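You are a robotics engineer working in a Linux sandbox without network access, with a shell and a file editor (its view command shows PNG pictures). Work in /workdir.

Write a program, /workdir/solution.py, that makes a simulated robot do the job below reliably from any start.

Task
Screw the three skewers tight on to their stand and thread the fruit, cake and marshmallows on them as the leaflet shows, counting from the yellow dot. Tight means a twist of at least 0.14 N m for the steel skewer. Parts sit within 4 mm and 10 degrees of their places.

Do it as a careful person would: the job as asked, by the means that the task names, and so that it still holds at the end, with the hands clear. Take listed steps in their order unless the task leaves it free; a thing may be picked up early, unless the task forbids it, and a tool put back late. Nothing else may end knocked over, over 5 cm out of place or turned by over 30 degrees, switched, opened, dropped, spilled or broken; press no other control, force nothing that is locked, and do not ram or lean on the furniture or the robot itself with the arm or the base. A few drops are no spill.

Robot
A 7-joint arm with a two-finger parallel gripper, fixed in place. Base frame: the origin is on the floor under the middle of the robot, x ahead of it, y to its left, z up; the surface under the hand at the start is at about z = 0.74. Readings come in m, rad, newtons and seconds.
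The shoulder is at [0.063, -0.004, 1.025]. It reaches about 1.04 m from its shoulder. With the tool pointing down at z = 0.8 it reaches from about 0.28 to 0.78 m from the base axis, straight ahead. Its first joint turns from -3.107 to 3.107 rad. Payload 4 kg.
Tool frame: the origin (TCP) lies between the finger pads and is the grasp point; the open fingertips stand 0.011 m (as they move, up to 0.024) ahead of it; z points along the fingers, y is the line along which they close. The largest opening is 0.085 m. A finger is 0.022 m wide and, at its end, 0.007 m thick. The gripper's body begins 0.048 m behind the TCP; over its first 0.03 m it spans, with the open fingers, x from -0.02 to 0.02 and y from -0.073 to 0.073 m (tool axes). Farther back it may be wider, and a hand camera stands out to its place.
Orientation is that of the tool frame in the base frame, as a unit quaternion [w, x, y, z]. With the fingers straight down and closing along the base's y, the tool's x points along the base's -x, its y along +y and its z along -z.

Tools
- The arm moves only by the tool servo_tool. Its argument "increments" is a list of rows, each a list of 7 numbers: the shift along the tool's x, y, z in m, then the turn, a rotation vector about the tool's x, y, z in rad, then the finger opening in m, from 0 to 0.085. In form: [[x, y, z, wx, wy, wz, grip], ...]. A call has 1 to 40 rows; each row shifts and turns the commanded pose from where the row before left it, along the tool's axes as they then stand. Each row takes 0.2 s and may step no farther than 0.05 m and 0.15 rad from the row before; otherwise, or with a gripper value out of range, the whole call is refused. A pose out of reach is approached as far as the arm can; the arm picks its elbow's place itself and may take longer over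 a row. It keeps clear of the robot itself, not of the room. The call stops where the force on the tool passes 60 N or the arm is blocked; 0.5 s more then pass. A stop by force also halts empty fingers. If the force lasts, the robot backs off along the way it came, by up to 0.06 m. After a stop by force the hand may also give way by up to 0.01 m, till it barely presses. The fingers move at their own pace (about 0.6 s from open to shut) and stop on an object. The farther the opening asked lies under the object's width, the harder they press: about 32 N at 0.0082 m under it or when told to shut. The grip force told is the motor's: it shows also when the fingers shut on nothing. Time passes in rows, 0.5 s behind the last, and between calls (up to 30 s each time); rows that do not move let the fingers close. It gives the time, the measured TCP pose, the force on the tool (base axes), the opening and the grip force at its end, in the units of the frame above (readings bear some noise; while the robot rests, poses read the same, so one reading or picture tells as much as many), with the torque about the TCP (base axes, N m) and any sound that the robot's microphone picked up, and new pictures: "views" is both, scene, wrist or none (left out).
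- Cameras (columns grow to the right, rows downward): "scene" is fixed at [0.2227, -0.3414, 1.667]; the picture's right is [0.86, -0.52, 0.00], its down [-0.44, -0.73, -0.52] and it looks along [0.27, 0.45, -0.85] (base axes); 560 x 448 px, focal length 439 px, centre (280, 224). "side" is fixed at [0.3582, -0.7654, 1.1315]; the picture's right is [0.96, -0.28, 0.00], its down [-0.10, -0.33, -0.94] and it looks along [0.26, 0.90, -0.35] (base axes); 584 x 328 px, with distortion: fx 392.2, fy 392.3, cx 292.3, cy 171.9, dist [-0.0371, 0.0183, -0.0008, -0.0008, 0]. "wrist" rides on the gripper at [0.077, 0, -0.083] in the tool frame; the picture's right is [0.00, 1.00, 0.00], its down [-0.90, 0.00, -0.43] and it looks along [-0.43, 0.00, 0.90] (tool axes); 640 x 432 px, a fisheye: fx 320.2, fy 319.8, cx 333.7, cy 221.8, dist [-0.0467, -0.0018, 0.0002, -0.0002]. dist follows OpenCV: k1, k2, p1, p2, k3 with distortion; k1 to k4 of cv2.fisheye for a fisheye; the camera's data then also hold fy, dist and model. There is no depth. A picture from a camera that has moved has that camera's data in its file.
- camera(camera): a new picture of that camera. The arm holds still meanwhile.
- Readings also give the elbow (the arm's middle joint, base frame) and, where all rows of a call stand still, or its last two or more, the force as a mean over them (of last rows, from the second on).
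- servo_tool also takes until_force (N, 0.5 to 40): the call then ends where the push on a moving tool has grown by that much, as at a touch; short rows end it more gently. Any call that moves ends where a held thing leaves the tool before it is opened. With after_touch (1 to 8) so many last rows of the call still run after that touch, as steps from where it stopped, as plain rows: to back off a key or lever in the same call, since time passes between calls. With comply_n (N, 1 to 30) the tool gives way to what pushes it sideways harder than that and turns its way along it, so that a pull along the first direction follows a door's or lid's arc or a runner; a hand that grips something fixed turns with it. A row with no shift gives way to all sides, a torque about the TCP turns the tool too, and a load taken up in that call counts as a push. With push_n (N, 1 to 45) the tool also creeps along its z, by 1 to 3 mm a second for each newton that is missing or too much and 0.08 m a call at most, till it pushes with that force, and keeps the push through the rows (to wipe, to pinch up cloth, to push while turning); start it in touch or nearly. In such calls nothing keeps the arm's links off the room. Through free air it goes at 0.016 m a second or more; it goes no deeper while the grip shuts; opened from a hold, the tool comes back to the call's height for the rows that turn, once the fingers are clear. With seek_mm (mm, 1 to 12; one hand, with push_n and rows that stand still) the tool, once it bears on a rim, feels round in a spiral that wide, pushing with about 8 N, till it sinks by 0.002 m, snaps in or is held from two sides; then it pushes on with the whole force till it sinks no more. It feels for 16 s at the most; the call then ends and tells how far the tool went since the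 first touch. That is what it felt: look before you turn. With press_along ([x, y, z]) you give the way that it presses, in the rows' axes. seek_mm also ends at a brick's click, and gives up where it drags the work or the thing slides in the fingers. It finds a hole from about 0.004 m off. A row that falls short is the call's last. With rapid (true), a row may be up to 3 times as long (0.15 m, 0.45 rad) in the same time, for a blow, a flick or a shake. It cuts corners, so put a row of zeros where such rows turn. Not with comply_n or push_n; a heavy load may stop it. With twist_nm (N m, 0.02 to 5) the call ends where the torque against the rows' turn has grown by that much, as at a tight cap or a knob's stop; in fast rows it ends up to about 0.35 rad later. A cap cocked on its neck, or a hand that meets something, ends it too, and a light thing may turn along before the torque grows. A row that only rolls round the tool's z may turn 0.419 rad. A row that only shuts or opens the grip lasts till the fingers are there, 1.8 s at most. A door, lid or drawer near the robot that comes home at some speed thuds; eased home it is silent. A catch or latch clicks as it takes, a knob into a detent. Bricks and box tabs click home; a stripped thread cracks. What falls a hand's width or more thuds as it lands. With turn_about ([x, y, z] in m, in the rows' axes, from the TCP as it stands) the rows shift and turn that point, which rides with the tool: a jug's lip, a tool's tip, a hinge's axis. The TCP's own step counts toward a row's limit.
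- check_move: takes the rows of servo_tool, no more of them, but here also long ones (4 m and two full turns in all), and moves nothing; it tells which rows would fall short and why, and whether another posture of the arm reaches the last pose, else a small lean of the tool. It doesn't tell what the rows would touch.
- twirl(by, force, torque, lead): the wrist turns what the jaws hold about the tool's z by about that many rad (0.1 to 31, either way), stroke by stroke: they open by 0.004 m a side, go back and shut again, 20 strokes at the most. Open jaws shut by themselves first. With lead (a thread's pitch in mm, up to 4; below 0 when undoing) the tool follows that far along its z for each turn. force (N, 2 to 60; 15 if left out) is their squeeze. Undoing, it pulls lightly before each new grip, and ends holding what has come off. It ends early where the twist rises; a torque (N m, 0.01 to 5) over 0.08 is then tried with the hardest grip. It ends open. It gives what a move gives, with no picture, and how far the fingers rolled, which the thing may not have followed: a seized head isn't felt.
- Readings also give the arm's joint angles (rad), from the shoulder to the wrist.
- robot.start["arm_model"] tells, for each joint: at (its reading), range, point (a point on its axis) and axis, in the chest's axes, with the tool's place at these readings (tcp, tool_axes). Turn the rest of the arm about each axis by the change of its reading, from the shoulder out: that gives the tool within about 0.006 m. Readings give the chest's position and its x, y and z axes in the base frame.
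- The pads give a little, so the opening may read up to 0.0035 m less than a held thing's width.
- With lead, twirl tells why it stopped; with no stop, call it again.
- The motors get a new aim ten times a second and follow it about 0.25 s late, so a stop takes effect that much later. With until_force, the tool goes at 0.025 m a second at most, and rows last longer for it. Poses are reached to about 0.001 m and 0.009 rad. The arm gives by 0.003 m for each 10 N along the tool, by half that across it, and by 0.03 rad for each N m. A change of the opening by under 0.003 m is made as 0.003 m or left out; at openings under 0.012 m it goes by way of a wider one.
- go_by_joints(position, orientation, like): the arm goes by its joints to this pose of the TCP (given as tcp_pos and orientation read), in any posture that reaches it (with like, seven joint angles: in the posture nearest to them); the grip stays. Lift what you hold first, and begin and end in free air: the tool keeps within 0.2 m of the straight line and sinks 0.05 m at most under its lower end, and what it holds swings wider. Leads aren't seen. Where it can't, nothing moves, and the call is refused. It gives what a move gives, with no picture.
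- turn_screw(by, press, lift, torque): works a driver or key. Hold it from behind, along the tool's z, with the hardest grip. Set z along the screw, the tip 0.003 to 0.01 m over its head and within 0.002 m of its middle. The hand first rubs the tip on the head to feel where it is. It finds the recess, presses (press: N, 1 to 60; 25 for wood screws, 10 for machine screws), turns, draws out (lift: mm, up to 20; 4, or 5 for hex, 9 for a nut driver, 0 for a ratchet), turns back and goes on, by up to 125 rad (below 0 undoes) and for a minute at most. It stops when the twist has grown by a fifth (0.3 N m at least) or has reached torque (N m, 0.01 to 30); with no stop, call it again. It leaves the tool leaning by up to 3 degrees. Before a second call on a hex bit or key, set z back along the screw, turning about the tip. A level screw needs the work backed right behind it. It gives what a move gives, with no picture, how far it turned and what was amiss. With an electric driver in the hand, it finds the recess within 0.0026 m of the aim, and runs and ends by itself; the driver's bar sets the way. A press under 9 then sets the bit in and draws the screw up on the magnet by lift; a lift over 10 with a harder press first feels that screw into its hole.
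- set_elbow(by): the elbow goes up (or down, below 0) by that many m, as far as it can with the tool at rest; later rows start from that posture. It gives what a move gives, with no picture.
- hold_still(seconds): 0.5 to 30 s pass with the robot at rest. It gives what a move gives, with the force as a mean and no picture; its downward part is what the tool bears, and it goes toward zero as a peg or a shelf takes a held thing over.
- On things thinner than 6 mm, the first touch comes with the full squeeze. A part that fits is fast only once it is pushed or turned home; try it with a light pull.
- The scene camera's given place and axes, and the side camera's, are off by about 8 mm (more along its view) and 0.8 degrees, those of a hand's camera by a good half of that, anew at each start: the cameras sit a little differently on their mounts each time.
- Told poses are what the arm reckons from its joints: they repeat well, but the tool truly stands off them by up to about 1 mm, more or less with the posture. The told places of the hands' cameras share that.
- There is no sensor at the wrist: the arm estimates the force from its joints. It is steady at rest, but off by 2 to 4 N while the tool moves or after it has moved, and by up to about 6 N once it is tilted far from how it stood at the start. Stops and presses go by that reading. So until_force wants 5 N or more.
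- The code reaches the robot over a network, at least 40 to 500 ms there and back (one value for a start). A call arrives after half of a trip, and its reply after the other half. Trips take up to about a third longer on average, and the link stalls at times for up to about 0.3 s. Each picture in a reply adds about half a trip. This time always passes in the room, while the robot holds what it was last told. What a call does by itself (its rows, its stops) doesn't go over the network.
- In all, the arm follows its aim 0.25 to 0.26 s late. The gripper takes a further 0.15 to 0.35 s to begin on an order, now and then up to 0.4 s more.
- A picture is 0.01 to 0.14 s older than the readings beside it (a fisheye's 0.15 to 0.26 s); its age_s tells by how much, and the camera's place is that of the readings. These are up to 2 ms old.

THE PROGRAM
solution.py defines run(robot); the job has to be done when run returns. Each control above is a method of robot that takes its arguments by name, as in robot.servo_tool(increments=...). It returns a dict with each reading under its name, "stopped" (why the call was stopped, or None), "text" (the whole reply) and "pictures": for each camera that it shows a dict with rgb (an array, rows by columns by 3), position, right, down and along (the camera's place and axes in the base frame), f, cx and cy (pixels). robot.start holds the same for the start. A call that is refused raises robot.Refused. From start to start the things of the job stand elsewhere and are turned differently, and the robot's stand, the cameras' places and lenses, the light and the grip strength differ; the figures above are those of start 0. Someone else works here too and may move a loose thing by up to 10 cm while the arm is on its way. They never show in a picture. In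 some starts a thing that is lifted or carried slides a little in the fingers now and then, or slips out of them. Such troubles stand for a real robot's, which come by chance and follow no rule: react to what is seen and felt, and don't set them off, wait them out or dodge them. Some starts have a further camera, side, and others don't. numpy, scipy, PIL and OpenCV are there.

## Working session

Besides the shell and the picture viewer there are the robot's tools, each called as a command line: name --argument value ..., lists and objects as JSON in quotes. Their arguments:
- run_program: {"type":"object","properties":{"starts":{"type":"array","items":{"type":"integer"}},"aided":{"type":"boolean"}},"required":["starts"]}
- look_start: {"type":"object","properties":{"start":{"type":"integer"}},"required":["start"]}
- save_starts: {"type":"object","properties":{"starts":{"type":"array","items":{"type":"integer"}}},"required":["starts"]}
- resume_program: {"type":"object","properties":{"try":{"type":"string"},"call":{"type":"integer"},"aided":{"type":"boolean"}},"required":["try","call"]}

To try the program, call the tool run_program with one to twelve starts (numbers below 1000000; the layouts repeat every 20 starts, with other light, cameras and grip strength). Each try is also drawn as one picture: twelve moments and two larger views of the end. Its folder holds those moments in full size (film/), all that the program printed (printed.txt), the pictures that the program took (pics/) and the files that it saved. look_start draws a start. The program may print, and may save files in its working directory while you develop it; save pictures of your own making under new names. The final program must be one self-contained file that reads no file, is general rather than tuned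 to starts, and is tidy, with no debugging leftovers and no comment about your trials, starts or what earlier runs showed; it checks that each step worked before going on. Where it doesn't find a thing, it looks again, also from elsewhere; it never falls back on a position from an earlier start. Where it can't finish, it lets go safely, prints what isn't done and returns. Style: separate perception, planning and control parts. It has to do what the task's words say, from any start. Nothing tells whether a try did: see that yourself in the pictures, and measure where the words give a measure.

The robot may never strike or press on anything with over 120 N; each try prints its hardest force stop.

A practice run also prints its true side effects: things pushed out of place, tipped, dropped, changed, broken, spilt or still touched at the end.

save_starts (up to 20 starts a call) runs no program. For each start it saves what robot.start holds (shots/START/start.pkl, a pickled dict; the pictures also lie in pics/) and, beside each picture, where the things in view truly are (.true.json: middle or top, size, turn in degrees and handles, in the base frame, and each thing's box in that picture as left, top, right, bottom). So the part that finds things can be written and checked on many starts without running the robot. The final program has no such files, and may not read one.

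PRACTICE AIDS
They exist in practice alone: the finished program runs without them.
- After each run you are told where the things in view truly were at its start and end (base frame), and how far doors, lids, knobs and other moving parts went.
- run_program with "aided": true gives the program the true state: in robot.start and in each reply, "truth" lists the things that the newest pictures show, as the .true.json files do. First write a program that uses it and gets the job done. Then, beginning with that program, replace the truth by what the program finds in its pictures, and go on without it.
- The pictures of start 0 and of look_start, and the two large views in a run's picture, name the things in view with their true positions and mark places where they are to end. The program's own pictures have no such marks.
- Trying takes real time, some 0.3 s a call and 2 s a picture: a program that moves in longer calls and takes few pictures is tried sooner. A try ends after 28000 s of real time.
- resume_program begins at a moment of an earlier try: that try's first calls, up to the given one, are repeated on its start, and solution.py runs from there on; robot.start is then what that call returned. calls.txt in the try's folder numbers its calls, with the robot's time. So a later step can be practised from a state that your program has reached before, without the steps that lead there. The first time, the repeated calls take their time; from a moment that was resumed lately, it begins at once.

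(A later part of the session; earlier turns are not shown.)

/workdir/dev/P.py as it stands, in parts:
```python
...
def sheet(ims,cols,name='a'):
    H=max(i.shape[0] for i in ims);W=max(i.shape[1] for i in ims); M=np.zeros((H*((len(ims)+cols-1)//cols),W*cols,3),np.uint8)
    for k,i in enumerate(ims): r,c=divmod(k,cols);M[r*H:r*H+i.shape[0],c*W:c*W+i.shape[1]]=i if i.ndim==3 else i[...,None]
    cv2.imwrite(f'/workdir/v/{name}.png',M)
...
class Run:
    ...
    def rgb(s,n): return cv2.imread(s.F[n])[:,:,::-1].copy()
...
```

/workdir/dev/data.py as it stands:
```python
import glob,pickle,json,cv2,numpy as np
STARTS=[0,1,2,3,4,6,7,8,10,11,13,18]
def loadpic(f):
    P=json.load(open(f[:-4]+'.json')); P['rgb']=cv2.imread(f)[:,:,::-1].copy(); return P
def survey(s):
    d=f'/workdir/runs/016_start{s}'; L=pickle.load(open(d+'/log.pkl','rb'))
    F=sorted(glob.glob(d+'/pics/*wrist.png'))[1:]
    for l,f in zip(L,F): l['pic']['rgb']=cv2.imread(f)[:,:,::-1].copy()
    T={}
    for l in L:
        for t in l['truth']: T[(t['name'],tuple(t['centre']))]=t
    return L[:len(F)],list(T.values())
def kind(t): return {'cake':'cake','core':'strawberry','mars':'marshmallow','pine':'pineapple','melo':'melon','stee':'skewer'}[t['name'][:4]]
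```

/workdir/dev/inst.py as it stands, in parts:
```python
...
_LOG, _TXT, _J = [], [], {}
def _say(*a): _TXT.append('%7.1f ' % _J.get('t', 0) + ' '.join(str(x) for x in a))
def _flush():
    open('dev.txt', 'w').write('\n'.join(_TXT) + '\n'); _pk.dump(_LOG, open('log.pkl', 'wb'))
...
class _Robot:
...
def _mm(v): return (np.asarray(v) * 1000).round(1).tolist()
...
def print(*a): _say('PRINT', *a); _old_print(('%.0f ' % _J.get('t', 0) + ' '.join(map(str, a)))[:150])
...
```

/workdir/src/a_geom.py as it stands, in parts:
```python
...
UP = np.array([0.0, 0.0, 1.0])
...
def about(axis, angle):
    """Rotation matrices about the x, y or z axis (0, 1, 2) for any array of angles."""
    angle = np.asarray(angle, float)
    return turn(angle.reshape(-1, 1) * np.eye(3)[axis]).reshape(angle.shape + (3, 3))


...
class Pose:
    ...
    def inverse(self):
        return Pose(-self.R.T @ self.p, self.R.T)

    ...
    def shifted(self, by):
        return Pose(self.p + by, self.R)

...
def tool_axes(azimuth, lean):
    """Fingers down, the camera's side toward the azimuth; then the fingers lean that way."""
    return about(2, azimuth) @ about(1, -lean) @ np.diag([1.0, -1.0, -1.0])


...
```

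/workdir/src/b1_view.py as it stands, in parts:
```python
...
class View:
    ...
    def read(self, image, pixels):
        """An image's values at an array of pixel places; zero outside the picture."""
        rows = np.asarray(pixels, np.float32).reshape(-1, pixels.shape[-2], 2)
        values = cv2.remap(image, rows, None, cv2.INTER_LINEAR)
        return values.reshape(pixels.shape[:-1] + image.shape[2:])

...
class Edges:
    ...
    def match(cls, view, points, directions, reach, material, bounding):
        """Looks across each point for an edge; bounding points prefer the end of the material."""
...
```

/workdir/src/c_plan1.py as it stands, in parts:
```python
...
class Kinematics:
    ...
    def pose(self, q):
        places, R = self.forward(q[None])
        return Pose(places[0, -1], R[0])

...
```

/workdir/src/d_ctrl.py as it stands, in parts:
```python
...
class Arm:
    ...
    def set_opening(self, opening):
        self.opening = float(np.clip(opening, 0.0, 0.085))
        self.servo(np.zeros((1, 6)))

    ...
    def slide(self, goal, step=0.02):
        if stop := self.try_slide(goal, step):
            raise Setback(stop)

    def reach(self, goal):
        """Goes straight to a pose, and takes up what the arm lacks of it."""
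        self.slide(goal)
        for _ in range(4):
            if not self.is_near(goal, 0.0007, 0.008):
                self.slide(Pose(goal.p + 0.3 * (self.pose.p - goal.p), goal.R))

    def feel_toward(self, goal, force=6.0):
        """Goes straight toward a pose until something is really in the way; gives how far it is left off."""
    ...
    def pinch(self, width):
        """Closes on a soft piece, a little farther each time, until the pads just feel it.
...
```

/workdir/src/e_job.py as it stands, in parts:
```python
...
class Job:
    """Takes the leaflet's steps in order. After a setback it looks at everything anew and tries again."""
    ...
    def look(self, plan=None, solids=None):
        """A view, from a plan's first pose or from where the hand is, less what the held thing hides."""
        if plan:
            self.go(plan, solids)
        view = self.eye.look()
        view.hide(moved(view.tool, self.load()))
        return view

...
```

```bash
cd /workdir && cat > dev/t45.py <<'E'
exec(open('/workdir/dev/P.py').read())
r=Run('027_start37')
ns=[n for n,l in r.L.items() if 1281<l['t']<1310]
print(ns)
ims=[cv2.resize(r.rgb(n)[60:400,170:500,::-1],None,fx=1.5,fy=1.5,interpolation=cv2.INTER_CUBIC) for n in ns]
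sheet(ims,3)
for n in ns:
    l=r.L[n]; print(n,l['t'],l['p'].round(4),l['w'],[(t['name'][:4],np.round(t['centre'],4).tolist(),t['yaw'],t['tilt']) for t in l['truth'] if t['name'][:4] in('cake','pine') and abs(t['centre'][0]-l['stand'][0][0][0])<0.01], l['stand'][0][0].round(4))
E
python3 dev/t45.py
```

```text
[614, 617, 620, 627, 630]
614 1282.1 [0.5793 0.1503 0.9547] 0.028 [('cake', [0.585, 0.231, 0.789], -90.0, 0), ('cake', [0.585, 0.15, 0.938], -91.0, 1), ('pine', [0.585, 0.151, 0.786], 87.0, 0)] [0.586  0.1499 0.74  ]
617 1285.4 [0.5803 0.1496 0.9369] 0.028 [('cake', [0.585, 0.231, 0.789], -90.0, 0), ('cake', [0.586, 0.149, 0.921], -91.0, 1), ('pine', [0.585, 0.151, 0.786], 87.0, 0)] [0.586  0.1499 0.74  ]
620 1291.2 [0.5804 0.1496 0.857 ] 0.028 [('cake', [0.585, 0.231, 0.789], -90.0, 0), ('cake', [0.585, 0.149, 0.839], -91.0, 0), ('pine', [0.585, 0.151, 0.786], 87.0, 0)] [0.586  0.1499 0.74  ]
627 1304.4 [0.5056 0.1498 0.965 ] 0.043 [('cake', [0.585, 0.231, 0.789], -90.0, 0), ('cake', [0.585, 0.15, 0.809], -94.0, 0), ('pine', [0.585, 0.149, 0.786], 105.0, 0)] [0.586  0.1499 0.74  ]
630 1307.2 [0.5058 0.1499 0.9647] 0.043 [('cake', [0.585, 0.231, 0.789], -90.0, 0), ('cake', [0.585, 0.15, 0.809], -94.0, 0), ('pine', [0.585, 0.149, 0.786], 105.0, 0)] [0.586  0.1499 0.74  ]
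```

View /workdir/v/a.png

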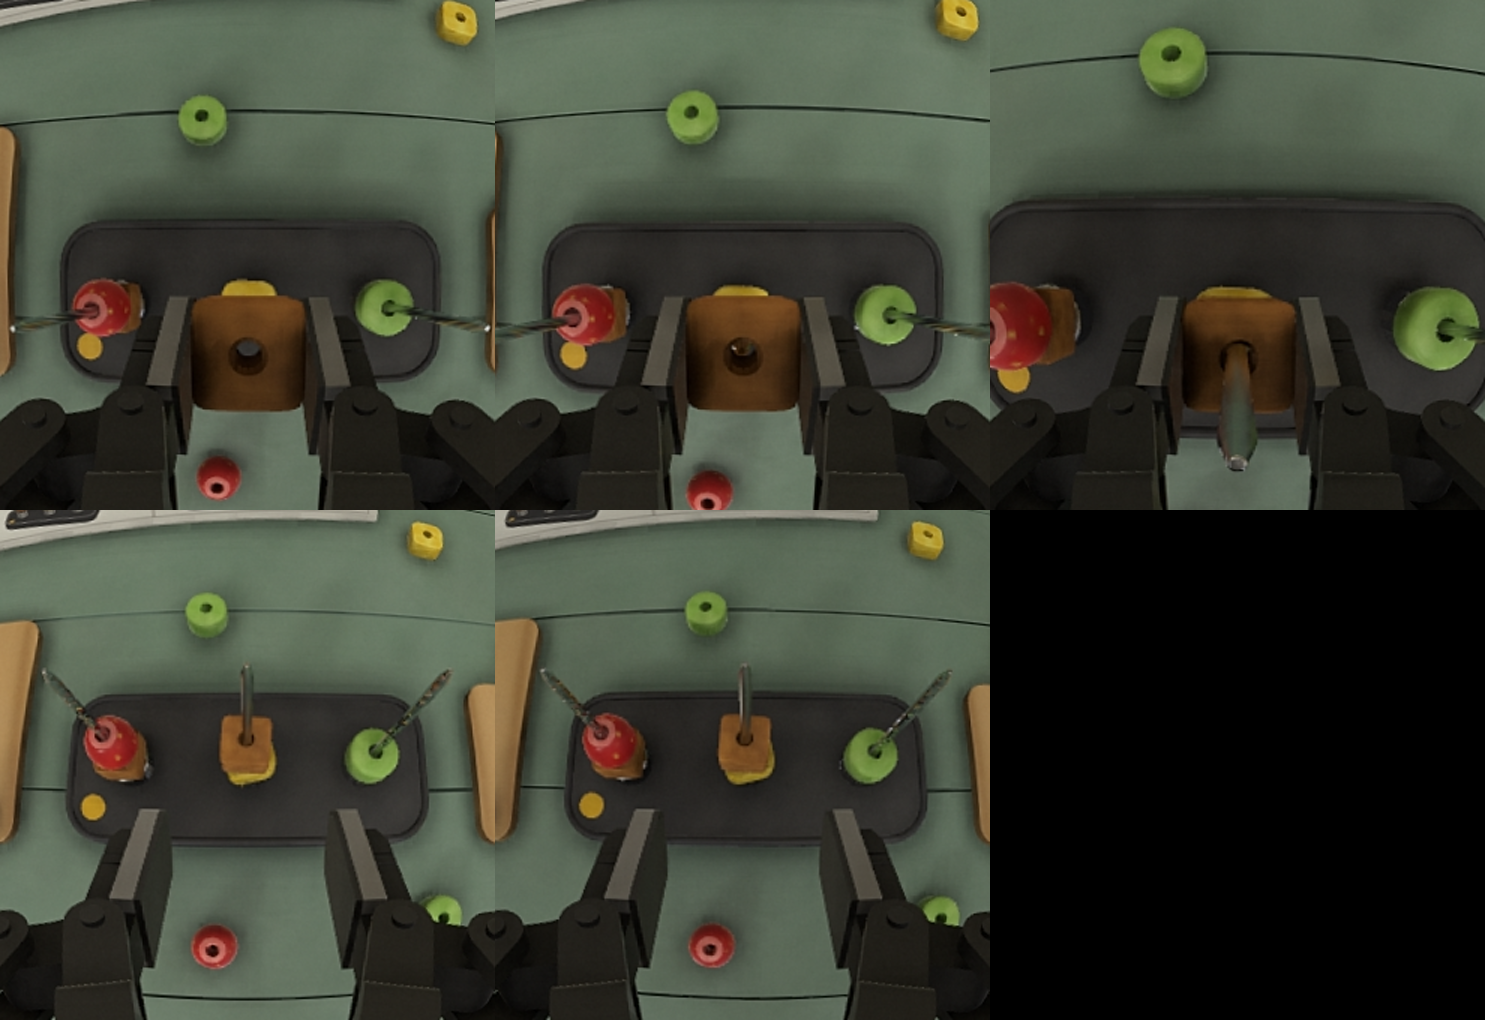

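```bash
cd /workdir && cat dev/mkx2.sh; ls dev; cat dev/x3.py | head -40; cat src/b2_things.py | sed -n '60,222p'
```

```text
#!/bin/bash
cd /workdir; cat src/[a-e]*.py dev/inst.py dev/$1 > solution.py; python3 -m py_compile solution.py
P.py
cal.pkl
cal0.npy
cal2.pkl
data.py
drift.py
e1.py
e10.py
e11.py
e12.py
e2.py
e3.py
e4.py
e5.py
e6.py
e7.py
e8.py
e9.py
ed.py
inst.py
leaf.py
lib0.py
lib1.py
mk.sh
mki.sh
mkx.sh
mkx2.sh
mont.py
par.sh
show.sh
t1.py
t10.py
t11.py
t12.py
t13.py
t14.py
t15.py
t16.py
t17.py
t18.py
t19.py
t2.py
t20.py
t21.py
t22.py
t23.py
t24.py
t25.py
t26.py
t27.py
t3.py
t30.py
t31.py
t32.py
t33.py
t34.py
t35.py
t4.py
t40.py
t41.py
t42.py
t43.py
t44.py
t45.py
t46.py
t5.py
t6.py
t7.py
t8.py
t9.py
x0.py
x1.py
x2.py
x3.py
x4.py
yaws.py
def run(robot):
    _J['job'] = j = Job(_Robot(robot)); A = j.arm
    try:
        j.get_bearings(); j.THREAD = 16.5
        j.attempt('set', partial(j.set_skewer, 0)); j.screw_down(0)
        plan = j.take_hold(partial(j.planner.at_knob, j.scene, 0)); at = plan.poses[1]; axis = j.stand.seat(0).p
        for k in range(9):
            A.reach(at); m0 = A.moment(axis); A.set_opening(0.0); m1 = A.moment(axis); A.twist(axis, -0.6); m2 = A.moment(axis); F = A.squeeze; m2b = A.moment(axis)
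            A.set_opening(plan.opening); m3 = A.moment(axis); m3b = A.moment(axis)
            _say('STROKE', k, np.round([m0, m1, m2, m2b, m3, m3b], 2).tolist(), 'diff %.3f' % (m2 - m3), F)
        A.slide(at); A.slide(plan.poses[0]); j.confirm_stand(j.look())
    except Exception: _say(_tb.format_exc())
    finally: _flush()

    def covered(self, solid, margin):
        """The cells that a solid stands on."""
        flat = replace(solid, half=(*solid.half[:2], 1.0))
        return flat.distance(self.points) < margin


def rectangle(places):
    """Middle, half sizes and turn of the least rectangle round some places; its y is the long way."""
    middle, sides, angle = cv2.minAreaRect(np.float32(places * 1000))
    angle = np.radians(angle) + (np.pi / 2 if sides[0] > sides[1] else 0.0)
    return np.array(middle) / 1000, np.sort(sides) / 2000, angle


class Stand:
    """The tray with three studs. Its frame lies on the table; the yellow dot is at its +y end."""

    material = "grey"
    HALF, CORNER, TOP = (0.055, 0.130), 0.030, 0.016
    DOT, DOT_RADIUS = np.array([-0.030, 0.108, 0.0163]), 0.010
    STUDS = np.array([(0.0, y, 0.016) for y in (0.080, 0.0, -0.080)])
    STUD_HEIGHT, STUD_RADIUS = 0.011, 0.0033

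    def __init__(self, pose):
        self.pose = pose
        self.bare = np.ones(len(self.STUDS), bool)
        self.stacks = [[] for _ in self.STUDS]
        corners = lathe([(self.CORNER, self.TOP)], np.subtract(self.HALF, self.CORNER))
        self.rim = evenly(corners, np.linalg.norm(np.roll(corners, -1, 0) - corners, axis=1), 0.008)

    def contours(self, view, pose):
        points, directions = pose.apply(self.rim[0]), self.rim[1] @ pose.R.T
        far = (np.cross(directions, UP) * (view.pose.p - points)).sum(1) < 0.02
        studs = [circle(pose @ Pose(stud + self.STUD_HEIGHT * UP), self.STUD_RADIUS, 12)
                 for stud in self.STUDS[self.bare]]
        dot = circle(pose @ Pose(self.DOT), self.DOT_RADIUS, 48)
        return [], [(points[far], directions[far]), dot, *studs]

    def seat(self, number, height=0.0):
        """The pose at some height over a stud's foot, with the stand's axes."""
        return self.pose @ Pose(self.STUDS[number] + height * UP)

    def filled(self, number, layers=None):
        """How high over its stud's foot a skewer's knob and pieces reach."""
        return SKEWER.KNOB_HEIGHT + sum(food.height for food in self.stacks[number][:layers])

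    def place_of(self, number, layer, food):
        return self.seat(number, self.filled(number, layer) + food.height / 2)

    def load(self):
        """The kinds and poses of all that the stand carries."""
        return ([(SKEWER, self.seat(k)) for k in np.flatnonzero(~self.bare)]
                + [(food, self.place_of(k, layer, food))
                   for k, stack in enumerate(self.stacks) for layer, food in enumerate(stack)])

    def tray(self):
        return Solid(self.pose @ Pose(self.TOP / 2 * UP), (*self.HALF, self.TOP / 2), self.CORNER)

    def solids(self):
        studs = [cylinder(self.seat(k).p, self.seat(k, self.STUD_HEIGHT).p, 0.004)
                 for k in np.flatnonzero(self.bare)]
        return [self.tray(), *studs, *(solid for kind, pose in self.load() for solid in kind.solids(pose))]

    def confirm(self, views, leeway=0.003):
        """Fits the stand to new views; tells whether they show it at or near its place."""
        pose, agreement = fit_pose(self, self.pose, views, (leeway, leeway, 1e-4, 1e-4, 1e-4, 4 * leeway),
                                   (6, 4, 3, 2, 2))
        if agreement > 0.35:
            self.pose = pose
        return agreement > 0.35

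    def dot_pixel(self, view, reach=2.0):
        """The middle of the yellow blob that lies within so many of its radii of the dot's place."""
        dot = self.pose @ Pose(self.DOT)
        size = self.DOT_RADIUS * view.sharpness(dot.p)
        if not size or not view.shows(circle(dot, 1.5 * self.DOT_RADIUS, 8)[0]).all():
            return None
        yellow = view.mask("pineapple", "cake", "board") & (view.colours[..., 2] > -0.45)
        _, _, stats, middles = cv2.connectedComponentsWithStats(yellow)
        misses = np.linalg.norm(middles - view.project(dot.p), axis=1)
        misses[np.abs(stats[:, cv2.CC_STAT_AREA] / (np.pi * size ** 2) - 1) > 0.6] = np.inf
        return middles[np.argmin(misses)] if misses.min() < reach * size else None

    def add(self, kind, number):
        if kind is SKEWER:
            self.bare[number] = False
        else:
            self.stacks[number].append(kind)

    def find_piece(self, food, number, layer, view):
        """The piece that a view shows in the top layer of a stack; None if it is not there."""
        place = self.place_of(number, layer, food)
        seen = best_of([Thing.fit(food, place @ Pose(np.zeros(3), about(2, yaw)), [view],
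                                  (0.002, 0.002, 0.001, 0.01, 0.01, 0.3), (6, 4, 3, 2, 2))
                        for yaw in np.radians([0, 20, -20, 40, -40] if food.square else [0])])
        return seen if seen.score > 0.45 and seen.share([view]) > 0.6 else None

    def follow(self, views):
        """Finds the stand again in views of the whole table, wherever it now is."""
        if not self.confirm(views) and (found := Stand.find(views, self.pose.p[2])):
            self.pose = found.pose
        return self.confirm(views)

    @classmethod
    def find(cls, views, level):
        chart = Chart(views, level + cls.TOP)
        dots = [patch.mean(0) for patch in chart.patches(chart.share("pineapple") > 0.4, 0.008)]
        dark = (chart.share("grey") > 0.5) & (chart.light < -0.25)
        for patch in chart.patches(ndimage.binary_fill_holes(dark) & chart.on_table, 0.05):
            middle, half, angle = rectangle(patch)
            if np.abs(half - cls.HALF).max() < 0.015:
                for yaw in (angle, angle + np.pi):
                    pose = Pose(np.array([*middle, level]), about(2, yaw))
                    if any(np.linalg.norm(dot - pose.apply(cls.DOT)[:2]) < 0.016 for dot in dots):
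                        return cls(pose)
        return None


MOUNT_DOUBT = np.repeat([0.004, 0.006], 3)


def mount_pose(error):
    return Pose(error[:3], turn(error[3:6]))


def calibrate_on_dot(stand, views):
    """Moves the stand to where the views' rays to its dot meet; gives the mount's error, roughly."""
    sightings = [(view, pixel) for view in views if (pixel := stand.dot_pixel(view)) is not None]
    if len(sightings) < 3:
        return np.zeros(6)

    def misses(unknowns):
        for view, _ in sightings:
            view.pose = view.told @ mount_pose(unknowns)
        return np.concatenate([(view.project(unknowns[6:]) - pixel) / 0.3 for view, pixel in sightings]
                              + [unknowns[:6] / MOUNT_DOUBT])

    dot = stand.pose.apply(stand.DOT)
    found = least_squares(misses, np.concatenate([np.zeros(6), dot]), x_scale=0.001, loss="soft_l1").x
    stand.pose = stand.pose.shifted(found[6:] - dot)
    return found[:6]


def calibrate(stand, views):
    """Finds the camera's true place on the hand and the stand's pose; tells how well they fit."""
    level, error = stand.pose.p[2], calibrate_on_dot(stand, views)
    if abs(stand.pose.p[2] - level) < 0.007:
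        stand.pose.p[2] = level
    stiffness = 0.1 / np.square([1, 1, 1e-5, 1e-5, 1e-5, 1, *MOUNT_DOUBT])
    for reach in (4, 3, 2, 2, 1.5, 1.5):
        for view in views:
            view.settle(mount_pose(error))
        found = match_edges(stand, stand.pose, views, reach)
        rows = [np.hstack([edges.pose_rows(stand.pose.p),
                           -edges.pose_rows(view.pose.p) @ np.kron(np.eye(2), view.pose.R)])
                for view, edges in found]
        step = robust_step(np.vstack(rows), np.concatenate([e.offsets for _, e in found]),
                           np.concatenate([e.weights for _, e in found]), reach / 3, stiffness,
                           np.concatenate([np.zeros(6), -error]))
        stand.pose, error = stand.pose.nudged(step[:6]), error + step[6:]
    return mount_pose(error), np.concatenate([e.agreement() for _, e in found]).mean()
```

```bash
cd /workdir && cat > dev/x5.py <<'E'
def run(robot):
    _J['job'] = j = Job(_Robot(robot)); A = j.arm
    try:
        A.opening = 0.02727
        axis = np.array([0.5855, 0.150, 0.8]); R0 = tool_axes(0.0, 0.51)
        base = Pose(np.array([0.5803, 0.1498, 0.8265]), R0)
        def truth():
            j.eye.look(); T = _J['truth']; out = {}
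            for t in T:
                if t['name'][:4] in ('cake', 'pine') and np.linalg.norm(np.array(t['centre'][:2]) - axis[:2]) < 0.01: out[t['name'][:4]] = (t['yaw'], np.round(np.array(t['centre']) * 1000).astype(int).tolist())
            return out
        before = truth()
        for k in range(72):
            d = [0, 2, -1, 4, 1, -2, 8, 25][k % 8] / 1000
            A.feel_toward(base.shifted(d * UP)); z = A.pose.p.copy()
            mid = truth() if k < 8 else None
            A.set_opening(0.042)
            A.slide(base.shifted(0.06 * UP))
            after = truth()
            _say('REL', d * 1000, _mm(z), 'before', before, 'mid', mid, 'after', after)
            yaw = np.radians((after['cake'][0] + 45) % 90 - 45)
            turned = Pose(axis) @ Pose(np.zeros(3), about(2, yaw)) @ Pose(axis).inverse() @ base
            A.slide(turned.shifted(0.03 * UP)); A.reach(turned); A.pinch(0.028); A.slide(turned.shifted(0.03 * UP), 0.01); A.slide(base.shifted(0.03 * UP))
            before = truth()
            _flush()
    except Exception: _say(_tb.format_exc())
    finally: _flush()
E
dev/mkx2.sh x5.py
```

```text
(no output)
```

resume_program --try "027_start37" --call 620 --aided true

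```text
start 37: the program ran to its end; ended at 2742 s after 1235 calls; force stops 0; side effects: kebab cake2 is still touched; picture: runs/028_start37/film.png
truly, at the start (base frame, m): cake cube middle [0.49, 0.22, 0.753], turned -148.0 degrees; cored strawberry middle [0.693, 0.361, 0.766], turned -124.0 degrees; marshmallow middle [0.544, 0.355, 0.765], turned 56.0 degrees; pineapple chunk middle [0.803, -0.017, 0.75], turned 171.0 degrees; melon round middle [0.475, 0.014, 0.751], turned 108.0 degrees; pineapple chunk middle [0.681, -0.093, 0.75], turned 175.0 degrees; cake cube middle [0.766, 0.533, 0.753], turned 175.0 degrees; melon round middle [0.709, 0.182, 0.751], turned 3.0 degrees; marshmallow middle [0.561, 0.523, 0.765], turned 86.0 degrees; cored strawberry middle [0.461, 0.172, 0.754], turned 88.0 degrees; melon round middle [0.672, -0.03, 0.751], turned -59.0 degrees; marshmallow middle [0.505, 0.504, 0.753], turned 117.0 degrees; cake cube middle [0.755, 0.347, 0.753], turned -79.0 degrees; cored strawberry middle [0.498, 0.442, 0.754], turned 154.0 degrees; pineapple chunk middle [0.495, 0.107, 0.75], turned 149.0 degrees; steel skewer middle [0.786, -0.06, 0.749], turned 39.0 degrees
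truly, at the end (base frame, m): cake cube middle [0.586, 0.229, 0.789], turned -89.0 degrees; cored strawberry middle [0.586, 0.229, 0.816], turned -132.0 degrees; marshmallow middle [0.544, 0.355, 0.765], turned 56.0 degrees; pineapple chunk middle [0.803, -0.017, 0.75], turned 171.0 degrees; melon round middle [0.475, 0.014, 0.751], turned 108.0 degrees; pineapple chunk middle [0.681, -0.093, 0.75], turned 175.0 degrees; cake cube middle [0.766, 0.533, 0.753], turned 175.0 degrees; melon round middle [0.709, 0.182, 0.751], turned 3.0 degrees; marshmallow middle [0.561, 0.523, 0.765], turned 86.0 degrees; cored strawberry middle [0.461, 0.172, 0.754], turned 88.0 degrees; melon round middle [0.585, 0.07, 0.787], turned -89.0 degrees; marshmallow middle [0.505, 0.504, 0.753], turned 117.0 degrees; cake cube middle [0.585, 0.15, 0.838], turned -90.0 degrees; cored strawberry middle [0.498, 0.442, 0.754], turned 154.0 degrees; pineapple chunk middle [0.585, 0.15, 0.786], turned 123.0 degrees; steel skewer middle [0.585, 0.07, 0.837], turned 155.0 degrees
```

```bash
cd /workdir && cat > dev/t47.py <<'E'
import re,sys,numpy as np
rows={}
for l in open(f'/workdir/runs/{sys.argv[1]}/dev.txt'):
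    if ' REL ' in l:
        m=re.match(r'\s*([\d.]+) REL (\S+) (\[.*?\]) before (.*) mid (.*) after (.*)',l)
        d=float(m[2]); z=eval(m[3]); b,mid,a=eval(m[4]),eval(m[5]),eval(m[6])
        w=lambda x:(x+45)%90-45
        rows.setdefault(d,[]).append((w(a['cake'][0]-b['cake'][0]),w(a['pine'][0]-b['pine'][0]),b['cake'][1][2]-839,z[2]))
for d in sorted(rows): print(d,'cake',[int(r[0]) for r in rows[d]],'pine',[int(r[1]) for r in rows[d]],'dz',[r[2] for r in rows[d]])
E
python3 dev/t47.py 028_start37; grep -c REL runs/028_start37/dev.txt; grep "pinch" runs/028_start37/dev.txt | tail -8 | cut -c1-150
```

```text
-2.0 cake [-1, 0, 0, 0, 0, 0, -1, 1, 1] pine [0, 0, 0, 0, 0, 0, 0, 0, 0] dz [0, -2, -5, -1, -9, -2, 0, -1, -1]
-1.0 cake [1, 0, 0, 0, -1, 0, 1, 0, 0] pine [0, 0, 0, 0, 0, 0, 0, 0, 0] dz [-3, 0, 0, -2, -2, -1, -1, -6, 0]
0.0 cake [0, 2, 0, 0, 1, 0, 1, 0, -1] pine [0, 0, 0, 0, 0, 0, 0, 0, 0] dz [0, -2, -1, 1, -2, -1, -4, -5, -1]
1.0 cake [0, 0, 1, 0, 1, -1, 1, 0, -1] pine [0, 0, 0, 0, 0, 0, 0, 0, 0] dz [-7, -1, -11, -2, 0, -1, -2, 0, 0]
2.0 cake [1, 0, 1, 0, -1, 0, 0, 0, 0] pine [0, 0, 0, 0, 0, 0, 0, 0, 0] dz [0, -3, -2, -1, 0, -3, -3, -3, -3]
4.0 cake [0, 0, -1, 0, -2, -1, 0, 0, 1] pine [0, 0, 0, 0, 0, 0, 0, 0, 0] dz [0, -5, -2, -2, -1, 0, -1, -1, -2]
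8.0 cake [9, 1, -4, -1, 2, 1, -1, -8, 0] pine [0, 0, 0, 0, 0, 0, 0, 0, 0] dz [0, -1, 0, 0, -2, 0, -2, 0, -1]
25.0 cake [-5, 0, -3, -17, 0, -6, 7, 2, 1] pine [0, 0, 0, 1, 0, 0, 0, 0, 0] dz [0, -1, -2, -1, 0, 0, -3, -1, -2]
72
 2592.0     pinch 28.0 27.60:0.3/0.0 27.48:0.0/0.1 27.15:1.3/1.6
 2608.7     pinch 28.0 27.60:1.3/1.5
 2630.0     pinch 28.0 27.60:0.1/1.4
 2649.1     pinch 28.0 27.60:1.0/0.1
 2676.0     pinch 28.0 27.60:0.3/0.4 27.48:0.0/0.2 27.15:1.7/1.6
 2692.8     pinch 28.0 27.60:1.8/1.5
 2712.2     pinch 28.0 27.60:0.6/0.3
 2737.3     pinch 28.0 27.60:0.3/0.1 27.48:0.0/0.0 27.15:1.5/1.4
```

```bash
cd /workdir && python3 - <<'E'
import re
last=None
for l in open('/workdir/runs/028_start37/dev.txt'):
    if ' REL ' in l:
        m=re.match(r'\s*([\d.]+) REL (\S+) (\[.*?\]) before (.*) mid (.*) after (.*)',l)
        b,mid,a=eval(m[4]),eval(m[5]),eval(m[6])
        if last is None or last!=b['pine'] or b['pine']!=a['pine']: print(m[1],m[2],m[3],'before',b,'mid',mid and mid.get('pine'),'after',a)
        last=a['pine']
E
```

```text
1304.5 0.0 [580.4, 150.0, 826.1] before {'cake': (-90.0, [585, 149, 839]), 'pine': (94.0, [585, 151, 786])} mid (94.0, [585, 151, 786]) after {'cake': (-90.0, [585, 150, 809]), 'pine': (94.0, [585, 151, 786])}
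1326.4 2.0 [580.2, 150.0, 828.2] before {'cake': (-86.0, [586, 149, 839]), 'pine': (93.0, [585, 151, 786])} mid (93.0, [585, 151, 786]) after {'cake': (-85.0, [585, 150, 809]), 'pine': (93.0, [585, 151, 786])}
1352.6 -1.0 [580.1, 150.2, 825.2] before {'cake': (-87.0, [585, 150, 836]), 'pine': (122.0, [586, 149, 786])} mid (122.0, [586, 149, 786]) after {'cake': (-86.0, [585, 150, 809]), 'pine': (122.0, [586, 149, 786])}
1453.3 25.0 [580.6, 149.2, 851.1] before {'cake': (-91.0, [585, 150, 839]), 'pine': (122.0, [586, 149, 786])} mid (122.0, [586, 149, 786]) after {'cake': (-96.0, [584, 150, 809]), 'pine': (122.0, [586, 150, 786])}
1672.2 -1.0 [580.3, 149.3, 825.2] before {'cake': (-91.0, [585, 150, 839]), 'pine': (122.0, [586, 150, 786])} mid None after {'cake': (-91.0, [585, 149, 809]), 'pine': (122.0, [586, 149, 786])}
1690.6 4.0 [579.9, 149.3, 830.4] before {'cake': (-93.0, [585, 150, 837]), 'pine': (122.0, [586, 150, 786])} mid None after {'cake': (-94.0, [584, 150, 809]), 'pine': (122.0, [586, 149, 786])}
1769.0 25.0 [580.5, 149.9, 851.5] before {'cake': (-91.0, [585, 150, 837]), 'pine': (122.0, [586, 149, 786])} mid None after {'cake': (-94.0, [585, 150, 809]), 'pine': (122.0, [586, 150, 786])}
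1929.4 25.0 [580.5, 149.6, 851.4] before {'cake': (-92.0, [585, 149, 838]), 'pine': (122.0, [586, 150, 786])} mid None after {'cake': (-109.0, [586, 150, 809]), 'pine': (123.0, [586, 149, 786])}
2066.4 8.0 [580.6, 149.7, 834.2] before {'cake': (-89.0, [585, 150, 837]), 'pine': (123.0, [586, 149, 786])} mid None after {'cake': (-87.0, [585, 150, 809]), 'pine': (123.0, [585, 149, 786])}
2082.3 25.0 [579.9, 149.3, 851.5] before {'cake': (-90.0, [585, 150, 839]), 'pine': (123.0, [585, 149, 786])} mid None after {'cake': (-90.0, [584, 150, 809]), 'pine': (123.0, [585, 150, 786])}
2242.6 25.0 [580.4, 149.6, 851.0] before {'cake': (-90.0, [586, 150, 839]), 'pine': (123.0, [585, 150, 786])} mid None after {'cake': (-96.0, [586, 151, 809]), 'pine': (123.0, [585, 149, 786])}
2405.3 25.0 [580.1, 149.8, 851.9] before {'cake': (-90.0, [585, 150, 836]), 'pine': (123.0, [585, 149, 786])} mid None after {'cake': (-83.0, [586, 150, 809]), 'pine': (123.0, [585, 150, 786])}
```

```bash
cd /workdir; cat src/b1_view.py
```

```text
# ======================================================================================
# Perception: pictures, and fitting known shapes to their edges
# ======================================================================================

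# Each material's colour as a line from pale to deep: log(red / green) and log(blue / green),
# counted from the table's own colour so that the light's and the camera's cast drop out.
PALETTE = {
    "table": ((0.0, 0.0), (-0.03, -0.08)),
    "grey": ((0.12, 0.10), (0.20, 0.06)),
    "board": ((0.31, -0.16), (0.41, -0.32)),
    "cake": ((0.50, -0.40), (0.62, -0.75)),
    "pineapple": ((0.18, -0.50), (0.33, -1.50)),
    "melon": ((-0.03, -0.32), (-0.20, -1.20)),
    "strawberry": ((0.55, 0.05), (1.70, 0.0)),
}
BLEED = {"cake": -1.1, "pineapple": 0.25}    # pixels by which a material's mask outgrows the thing


class View:
    """One picture of the hand's fisheye camera, with the place it was taken from."""

    def __init__(self, picture, tool, opening, mount):
        axes = np.column_stack([picture[name] for name in ("right", "down", "along")])
        self.told = Pose(np.array(picture["position"]), Rotation.from_matrix(axes).as_matrix())
        self.tool, self.opening = tool, opening
        self.focal = np.array([picture["f"], picture["fy"]])
        self.centre = np.array([picture["cx"], picture["cy"]])
        self.bend = np.poly1d([*picture["dist"][3::-1], 1.0])
        rgb = cv2.GaussianBlur(picture["rgb"].astype(np.float32), (0, 0), 0.7) + 6
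        self.opponents = rgb @ np.float32([[2, -2, 0], [0, -2, 2], [0.4, 0.4, 0.2]]).T
        logs = np.log(rgb)
        self.colours = np.dstack([logs[..., 0] - logs[..., 1], logs[..., 2] - logs[..., 1], logs.max(-1)])
        self.lit = cv2.erode(self.lens_circle(picture["rgb"]), np.ones((9, 9)), borderValue=0)
        self.settle(mount)

    def settle(self, mount):
        """Corrects the camera's told place by its mount's error, and marks what the hand hides."""
        self.pose, self.open = self.told @ mount, self.lit.copy()
        shape = hand_balls(self.opening)
        self.hide(moved(self.tool, shape[(shape[:, 2] > -0.07) & (shape[:, 0] >= -0.015)]))

    def hide(self, shape, margin=0.003):
        """Marks the pixels that balls (x, y, z, radius) cover."""
        sizes = self.focal[0] * (shape[:, 3] + margin) / np.linalg.norm(shape[:, :3] - self.pose.p, axis=1)
        for pixel, size in zip(self.project(shape[:, :3]).round().astype(int).tolist(), sizes):
            cv2.circle(self.open, pixel, int(size), 0, -1)

    @staticmethod
    def lens_circle(rgb):
        bright = cv2.morphologyEx((rgb.max(-1) > 24).astype(np.uint8), cv2.MORPH_OPEN, np.ones((5, 5)))
        return cv2.fillConvexPoly(np.zeros_like(bright), cv2.convexHull(cv2.findNonZero(bright)), 1)

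    def project(self, points):
        q = self.pose.local(points)
        off = np.hypot(q[..., 0], q[..., 1]) + 1e-12
        angle = np.minimum(np.arctan2(off, q[..., 2]), 1.8)
        return q[..., :2] * (angle * self.bend(angle ** 2) / off)[..., None] * self.focal + self.centre

    def rays(self, pixels):
        flat = (np.asarray(pixels, float) - self.centre) / self.focal
        angle = off = np.linalg.norm(flat, axis=-1, keepdims=True) + 1e-12
        for _ in range(6):
            angle = off / self.bend(angle ** 2)
        return np.concatenate([flat * np.sin(angle) / off, np.cos(angle)], -1) @ self.pose.R.T

    def on_level(self, pixels, z):
        rays = self.rays(pixels)
        return self.pose.p + rays * (z - self.pose.p[2]) / np.minimum(rays[..., 2:], -1e-3)

    def read(self, image, pixels):
        """An image's values at an array of pixel places; zero outside the picture."""
        rows = np.asarray(pixels, np.float32).reshape(-1, pixels.shape[-2], 2)
        values = cv2.remap(image, rows, None, cv2.INTER_LINEAR)
        return values.reshape(pixels.shape[:-1] + image.shape[2:])

    def shows(self, points):
        return self.read(self.open, self.project(np.atleast_2d(points))) > 0

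    def sort_colours(self, tint):
        """Counts the colours from the table's and gives each pixel the nearest material."""
        chroma = self.colours[..., :2] - np.float32(tint)
        distances = []
        for pale, deep in np.float32(list(PALETTE.values())):
            span = deep - pale
            share = np.clip((chroma - pale) @ span / (span @ span), 0, 1)
            distances.append(np.square(chroma - pale - share[..., None] * span) @ np.ones(2, np.float32))
        self.materials, self.likenesses = np.argmin(distances, 0).astype(np.uint8), {}
        table = self.colours[..., 2][(self.materials == 0) & (self.open > 0)]
        light = self.colours[..., 2] - (np.percentile(table, 60) if table.size else np.log(128))
        self.colours = np.dstack([chroma, light]).astype(np.float32)

    def mask(self, *materials):
        return np.isin(self.materials, [list(PALETTE).index(name) for name in materials]).astype(np.uint8)

    def likeness(self, material):
        """A material's mask with a soft rim, drawn back by as much as its colour bleeds."""
        if material not in self.likenesses:
            mask = self.mask(material)
            depth = cv2.distanceTransform(mask, cv2.DIST_L2, 5) - cv2.distanceTransform(1 - mask, cv2.DIST_L2, 5)
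            depth = cv2.GaussianBlur(depth + 0.5 - mask, (0, 0), 0.8) - BLEED.get(material, 0.4)
            self.likenesses[material] = 0.5 + 0.5 * np.tanh(depth / 1.1)
        return self.likenesses[material]

    def sharpness(self, point):
        """Pixels to the metre at a point; zero where the view does not show it well."""
        ray = point - self.pose.p
        distance = np.linalg.norm(ray)
        return self.focal[0] / distance * (self.shows(point)[0] and ray[2] < -0.55 * distance)


def table_tint(views, level):
    """The commonest colour on the table's level."""
    grid = np.mgrid[0.36:0.8:0.01, -0.6:0.6:0.01, level:level + 1].reshape(3, -1).T
    chroma = np.vstack([view.read(view.colours, view.project(grid))[view.shows(grid), :2] for view in views])
    tint = np.median(chroma, 0)
    for radius in (0.1, 0.06, 0.04):
        tint = np.median(chroma[np.linalg.norm(chroma - tint, axis=1) < radius], 0)
    return tint


def best_views(views, point, count):
    ranked = sorted(views, key=lambda view: -view.sharpness(point))[:count]
    return [view for view in ranked if view.sharpness(point) > 0]


def lathe(rings, core=(0.0, 0.0), count=32):
    """Surface points of rings (radius, z) drawn round the corners of a core rectangle."""
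    angles = (np.arange(count) + 0.5) * 2 * np.pi / count
    circle = np.column_stack([np.cos(angles), np.sin(angles)])
    return np.vstack([np.column_stack([np.sign(circle) * core + radius * circle, np.full(count, z)])
                      for radius, z in rings])


def evenly(corners, lengths, spacing):
    """Evenly spaced points round a polygon whose sides have these lengths, and its directions there."""
    sides, ends = np.roll(corners, -1, 0) - corners, np.concatenate([[0], np.cumsum(lengths)])
    places = np.interp(np.arange(0, ends[-1], spacing), ends, np.arange(len(ends)))
    index = places.astype(int)
    return corners[index] + (places - index)[:, None] * sides[index], unit(sides[index])


def outline(view, points, count=40):
    """Points on the outline of a convex body, and the outline's directions there."""
    q = (points - view.pose.p) @ frame_along(points.mean(0) - view.pose.p)
    flat = q[:, :2] / np.maximum(q[:, 2:], 1e-3)
    hull = cv2.convexHull(np.float32(flat * 1000), returnPoints=False)[:, 0]
    lengths = np.linalg.norm(np.roll(flat[hull], -1, 0) - flat[hull], axis=1)
    return evenly(points[hull], lengths, lengths.sum() / (count - 0.01))


def circle(pose, radius, count=16):
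    """Points on a circle about a pose's z, and the circle's directions there."""
    ring = lathe([(1.0, 0.0)], count=count)
    return pose.apply(radius * ring), np.cross(UP, ring) @ pose.R.T


@dataclass
class Edges:
    """Model points matched to a picture's edges."""
    points: np.ndarray
    slopes: np.ndarray      # pixels across the edge for each metre that a point moves
    offsets: np.ndarray     # pixels from each point to the edge that was found
    weights: np.ndarray
    outlining: np.ndarray = None    # marks the points of the body's outline

    @classmethod
    def match(cls, view, points, directions, reach, material, bounding):
        """Looks across each point for an edge; bounding points prefer the end of the material."""
        pixels = view.project(points)
        jacobian = (view.project(points[:, None] + 1e-5 * np.eye(3)) - pixels[:, None]) / 1e-5
        along = unit(np.einsum("ni,nij->nj", directions, jacobian))
        across = along[:, ::-1] * (1, -1)
        steps = np.arange(-reach - 1.5, reach + 1.6, 0.5)
        lines = pixels[:, None] + steps[:, None] * across[:, None]
        colours = sum(view.read(view.opponents, lines + k * along[:, None]) for k in (-1, 0, 1))
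        change = np.linalg.norm(colours[:, 4:] - colours[:, :-4], axis=-1)
        change /= colours[..., 2].mean(1, keepdims=True) + 20
        if np.any(bounding):
            inside = view.read(view.likeness(material), lines[bounding])
            change[bounding] = 0.5 * np.tanh(change[bounding]) + 0.7 * np.abs(inside[:, 4:] - inside[:, :-4])
        steps = steps[2:-2]
        peaks = (change[:, 1:-1] >= change[:, :-2]) & (change[:, 1:-1] > change[:, 2:])
        merit = peaks * np.minimum(change[:, 1:-1], 0.8) * np.exp(-0.5 * (steps[1:-1] / reach) ** 2)
        best, rows = np.argmax(merit, 1) + 1, np.arange(len(points))
        before, top, after = (change[rows, best + k] for k in (-1, 0, 1))
        offsets = steps[best] + np.clip(0.25 * (after - before) / (2 * top - before - after + 1e-9), -0.5, 0.5)
        weights = peaks.any(1) * np.clip((top - 0.08) / 0.25, 0, 1)
        return cls(points, np.einsum("nij,nj->ni", jacobian, across), offsets, weights)

    @classmethod
    def joined(cls, parts):
        return cls(*(np.concatenate(columns) for columns in zip(*(vars(part).values() for part in parts))))

    def pose_rows(self, centre):
        """How the offsets shrink as the body shifts, and turns about its centre."""
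        return np.hstack([self.slopes, np.cross(self.points - centre, self.slopes)])

    def agreement(self):
        return self.weights * np.exp(-0.5 * (self.offsets / 0.8) ** 2)


def robust_step(rows, offsets, weights, scale, stiffness, pull):
    """Least squares that ignores outliers, with springs that pull each unknown toward a value."""
    step = np.zeros(rows.shape[1])
    for _ in range(4):
        trust = weights / (1 + ((offsets - rows @ step) / scale) ** 2)
        step = np.linalg.solve(rows.T @ (rows * trust[:, None]) + np.diag(stiffness),
                               rows.T @ (trust * offsets) + stiffness * pull)
    return step


def match_edges(model, pose, views, reach):
    """The edges of a model at a pose, for each view that shows some of them.

    A model's contours are two lists of (points, directions): where its material ends, with its
    outline first, and others.
    """
    found = []
    for view in views:
        bounds, others = model.contours(view, pose)
        points, directions = (np.vstack(part) for part in zip(*bounds, *others))
        bounding = np.arange(len(points)) < sum(len(part) for part, _ in bounds)
        seen = view.shows(points)
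        if seen.sum() > 4:
            edges = Edges.match(view, points[seen], directions[seen], reach, model.material, bounding[seen])
            edges.outlining = np.flatnonzero(seen) < (len(bounds[0][0]) if bounds else 0)
            found.append((view, edges))
    return found


def fit_pose(model, pose, views, freedom, reaches=(4, 3, 2, 2), axes=np.eye(3)):
    """Moves a model on to the pictures' edges; gives its pose and the share of edges that agree.

    The freedom tells how far it may be expected to shift along the three axes and turn about them.
    One more unknown is the pixel or so by which blur and glare swell its outline.
    """
    first, stiffness, basis = pose, 10 / np.square([*freedom, 1.5]), np.kron(np.eye(2), axes)
    for reach in reaches:
        found = [edges for _, edges in match_edges(model, pose, views, reach)]
        if not found:
            return pose, 0.0
        edges = Edges.joined(found)
        back = np.concatenate([first.p - pose.p, pose.R @ turn_between(pose.R, first.R)])
        step = robust_step(np.column_stack([edges.pose_rows(pose.p) @ basis, edges.outlining]), edges.offsets,
                           edges.weights, reach / 3, stiffness, np.append(back @ basis, 0.0))
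        pose = pose.nudged(basis @ step[:6])
    edges.offsets -= np.clip(step[6], -1, 1) * edges.outlining
    return pose, edges.agreement().mean()
```

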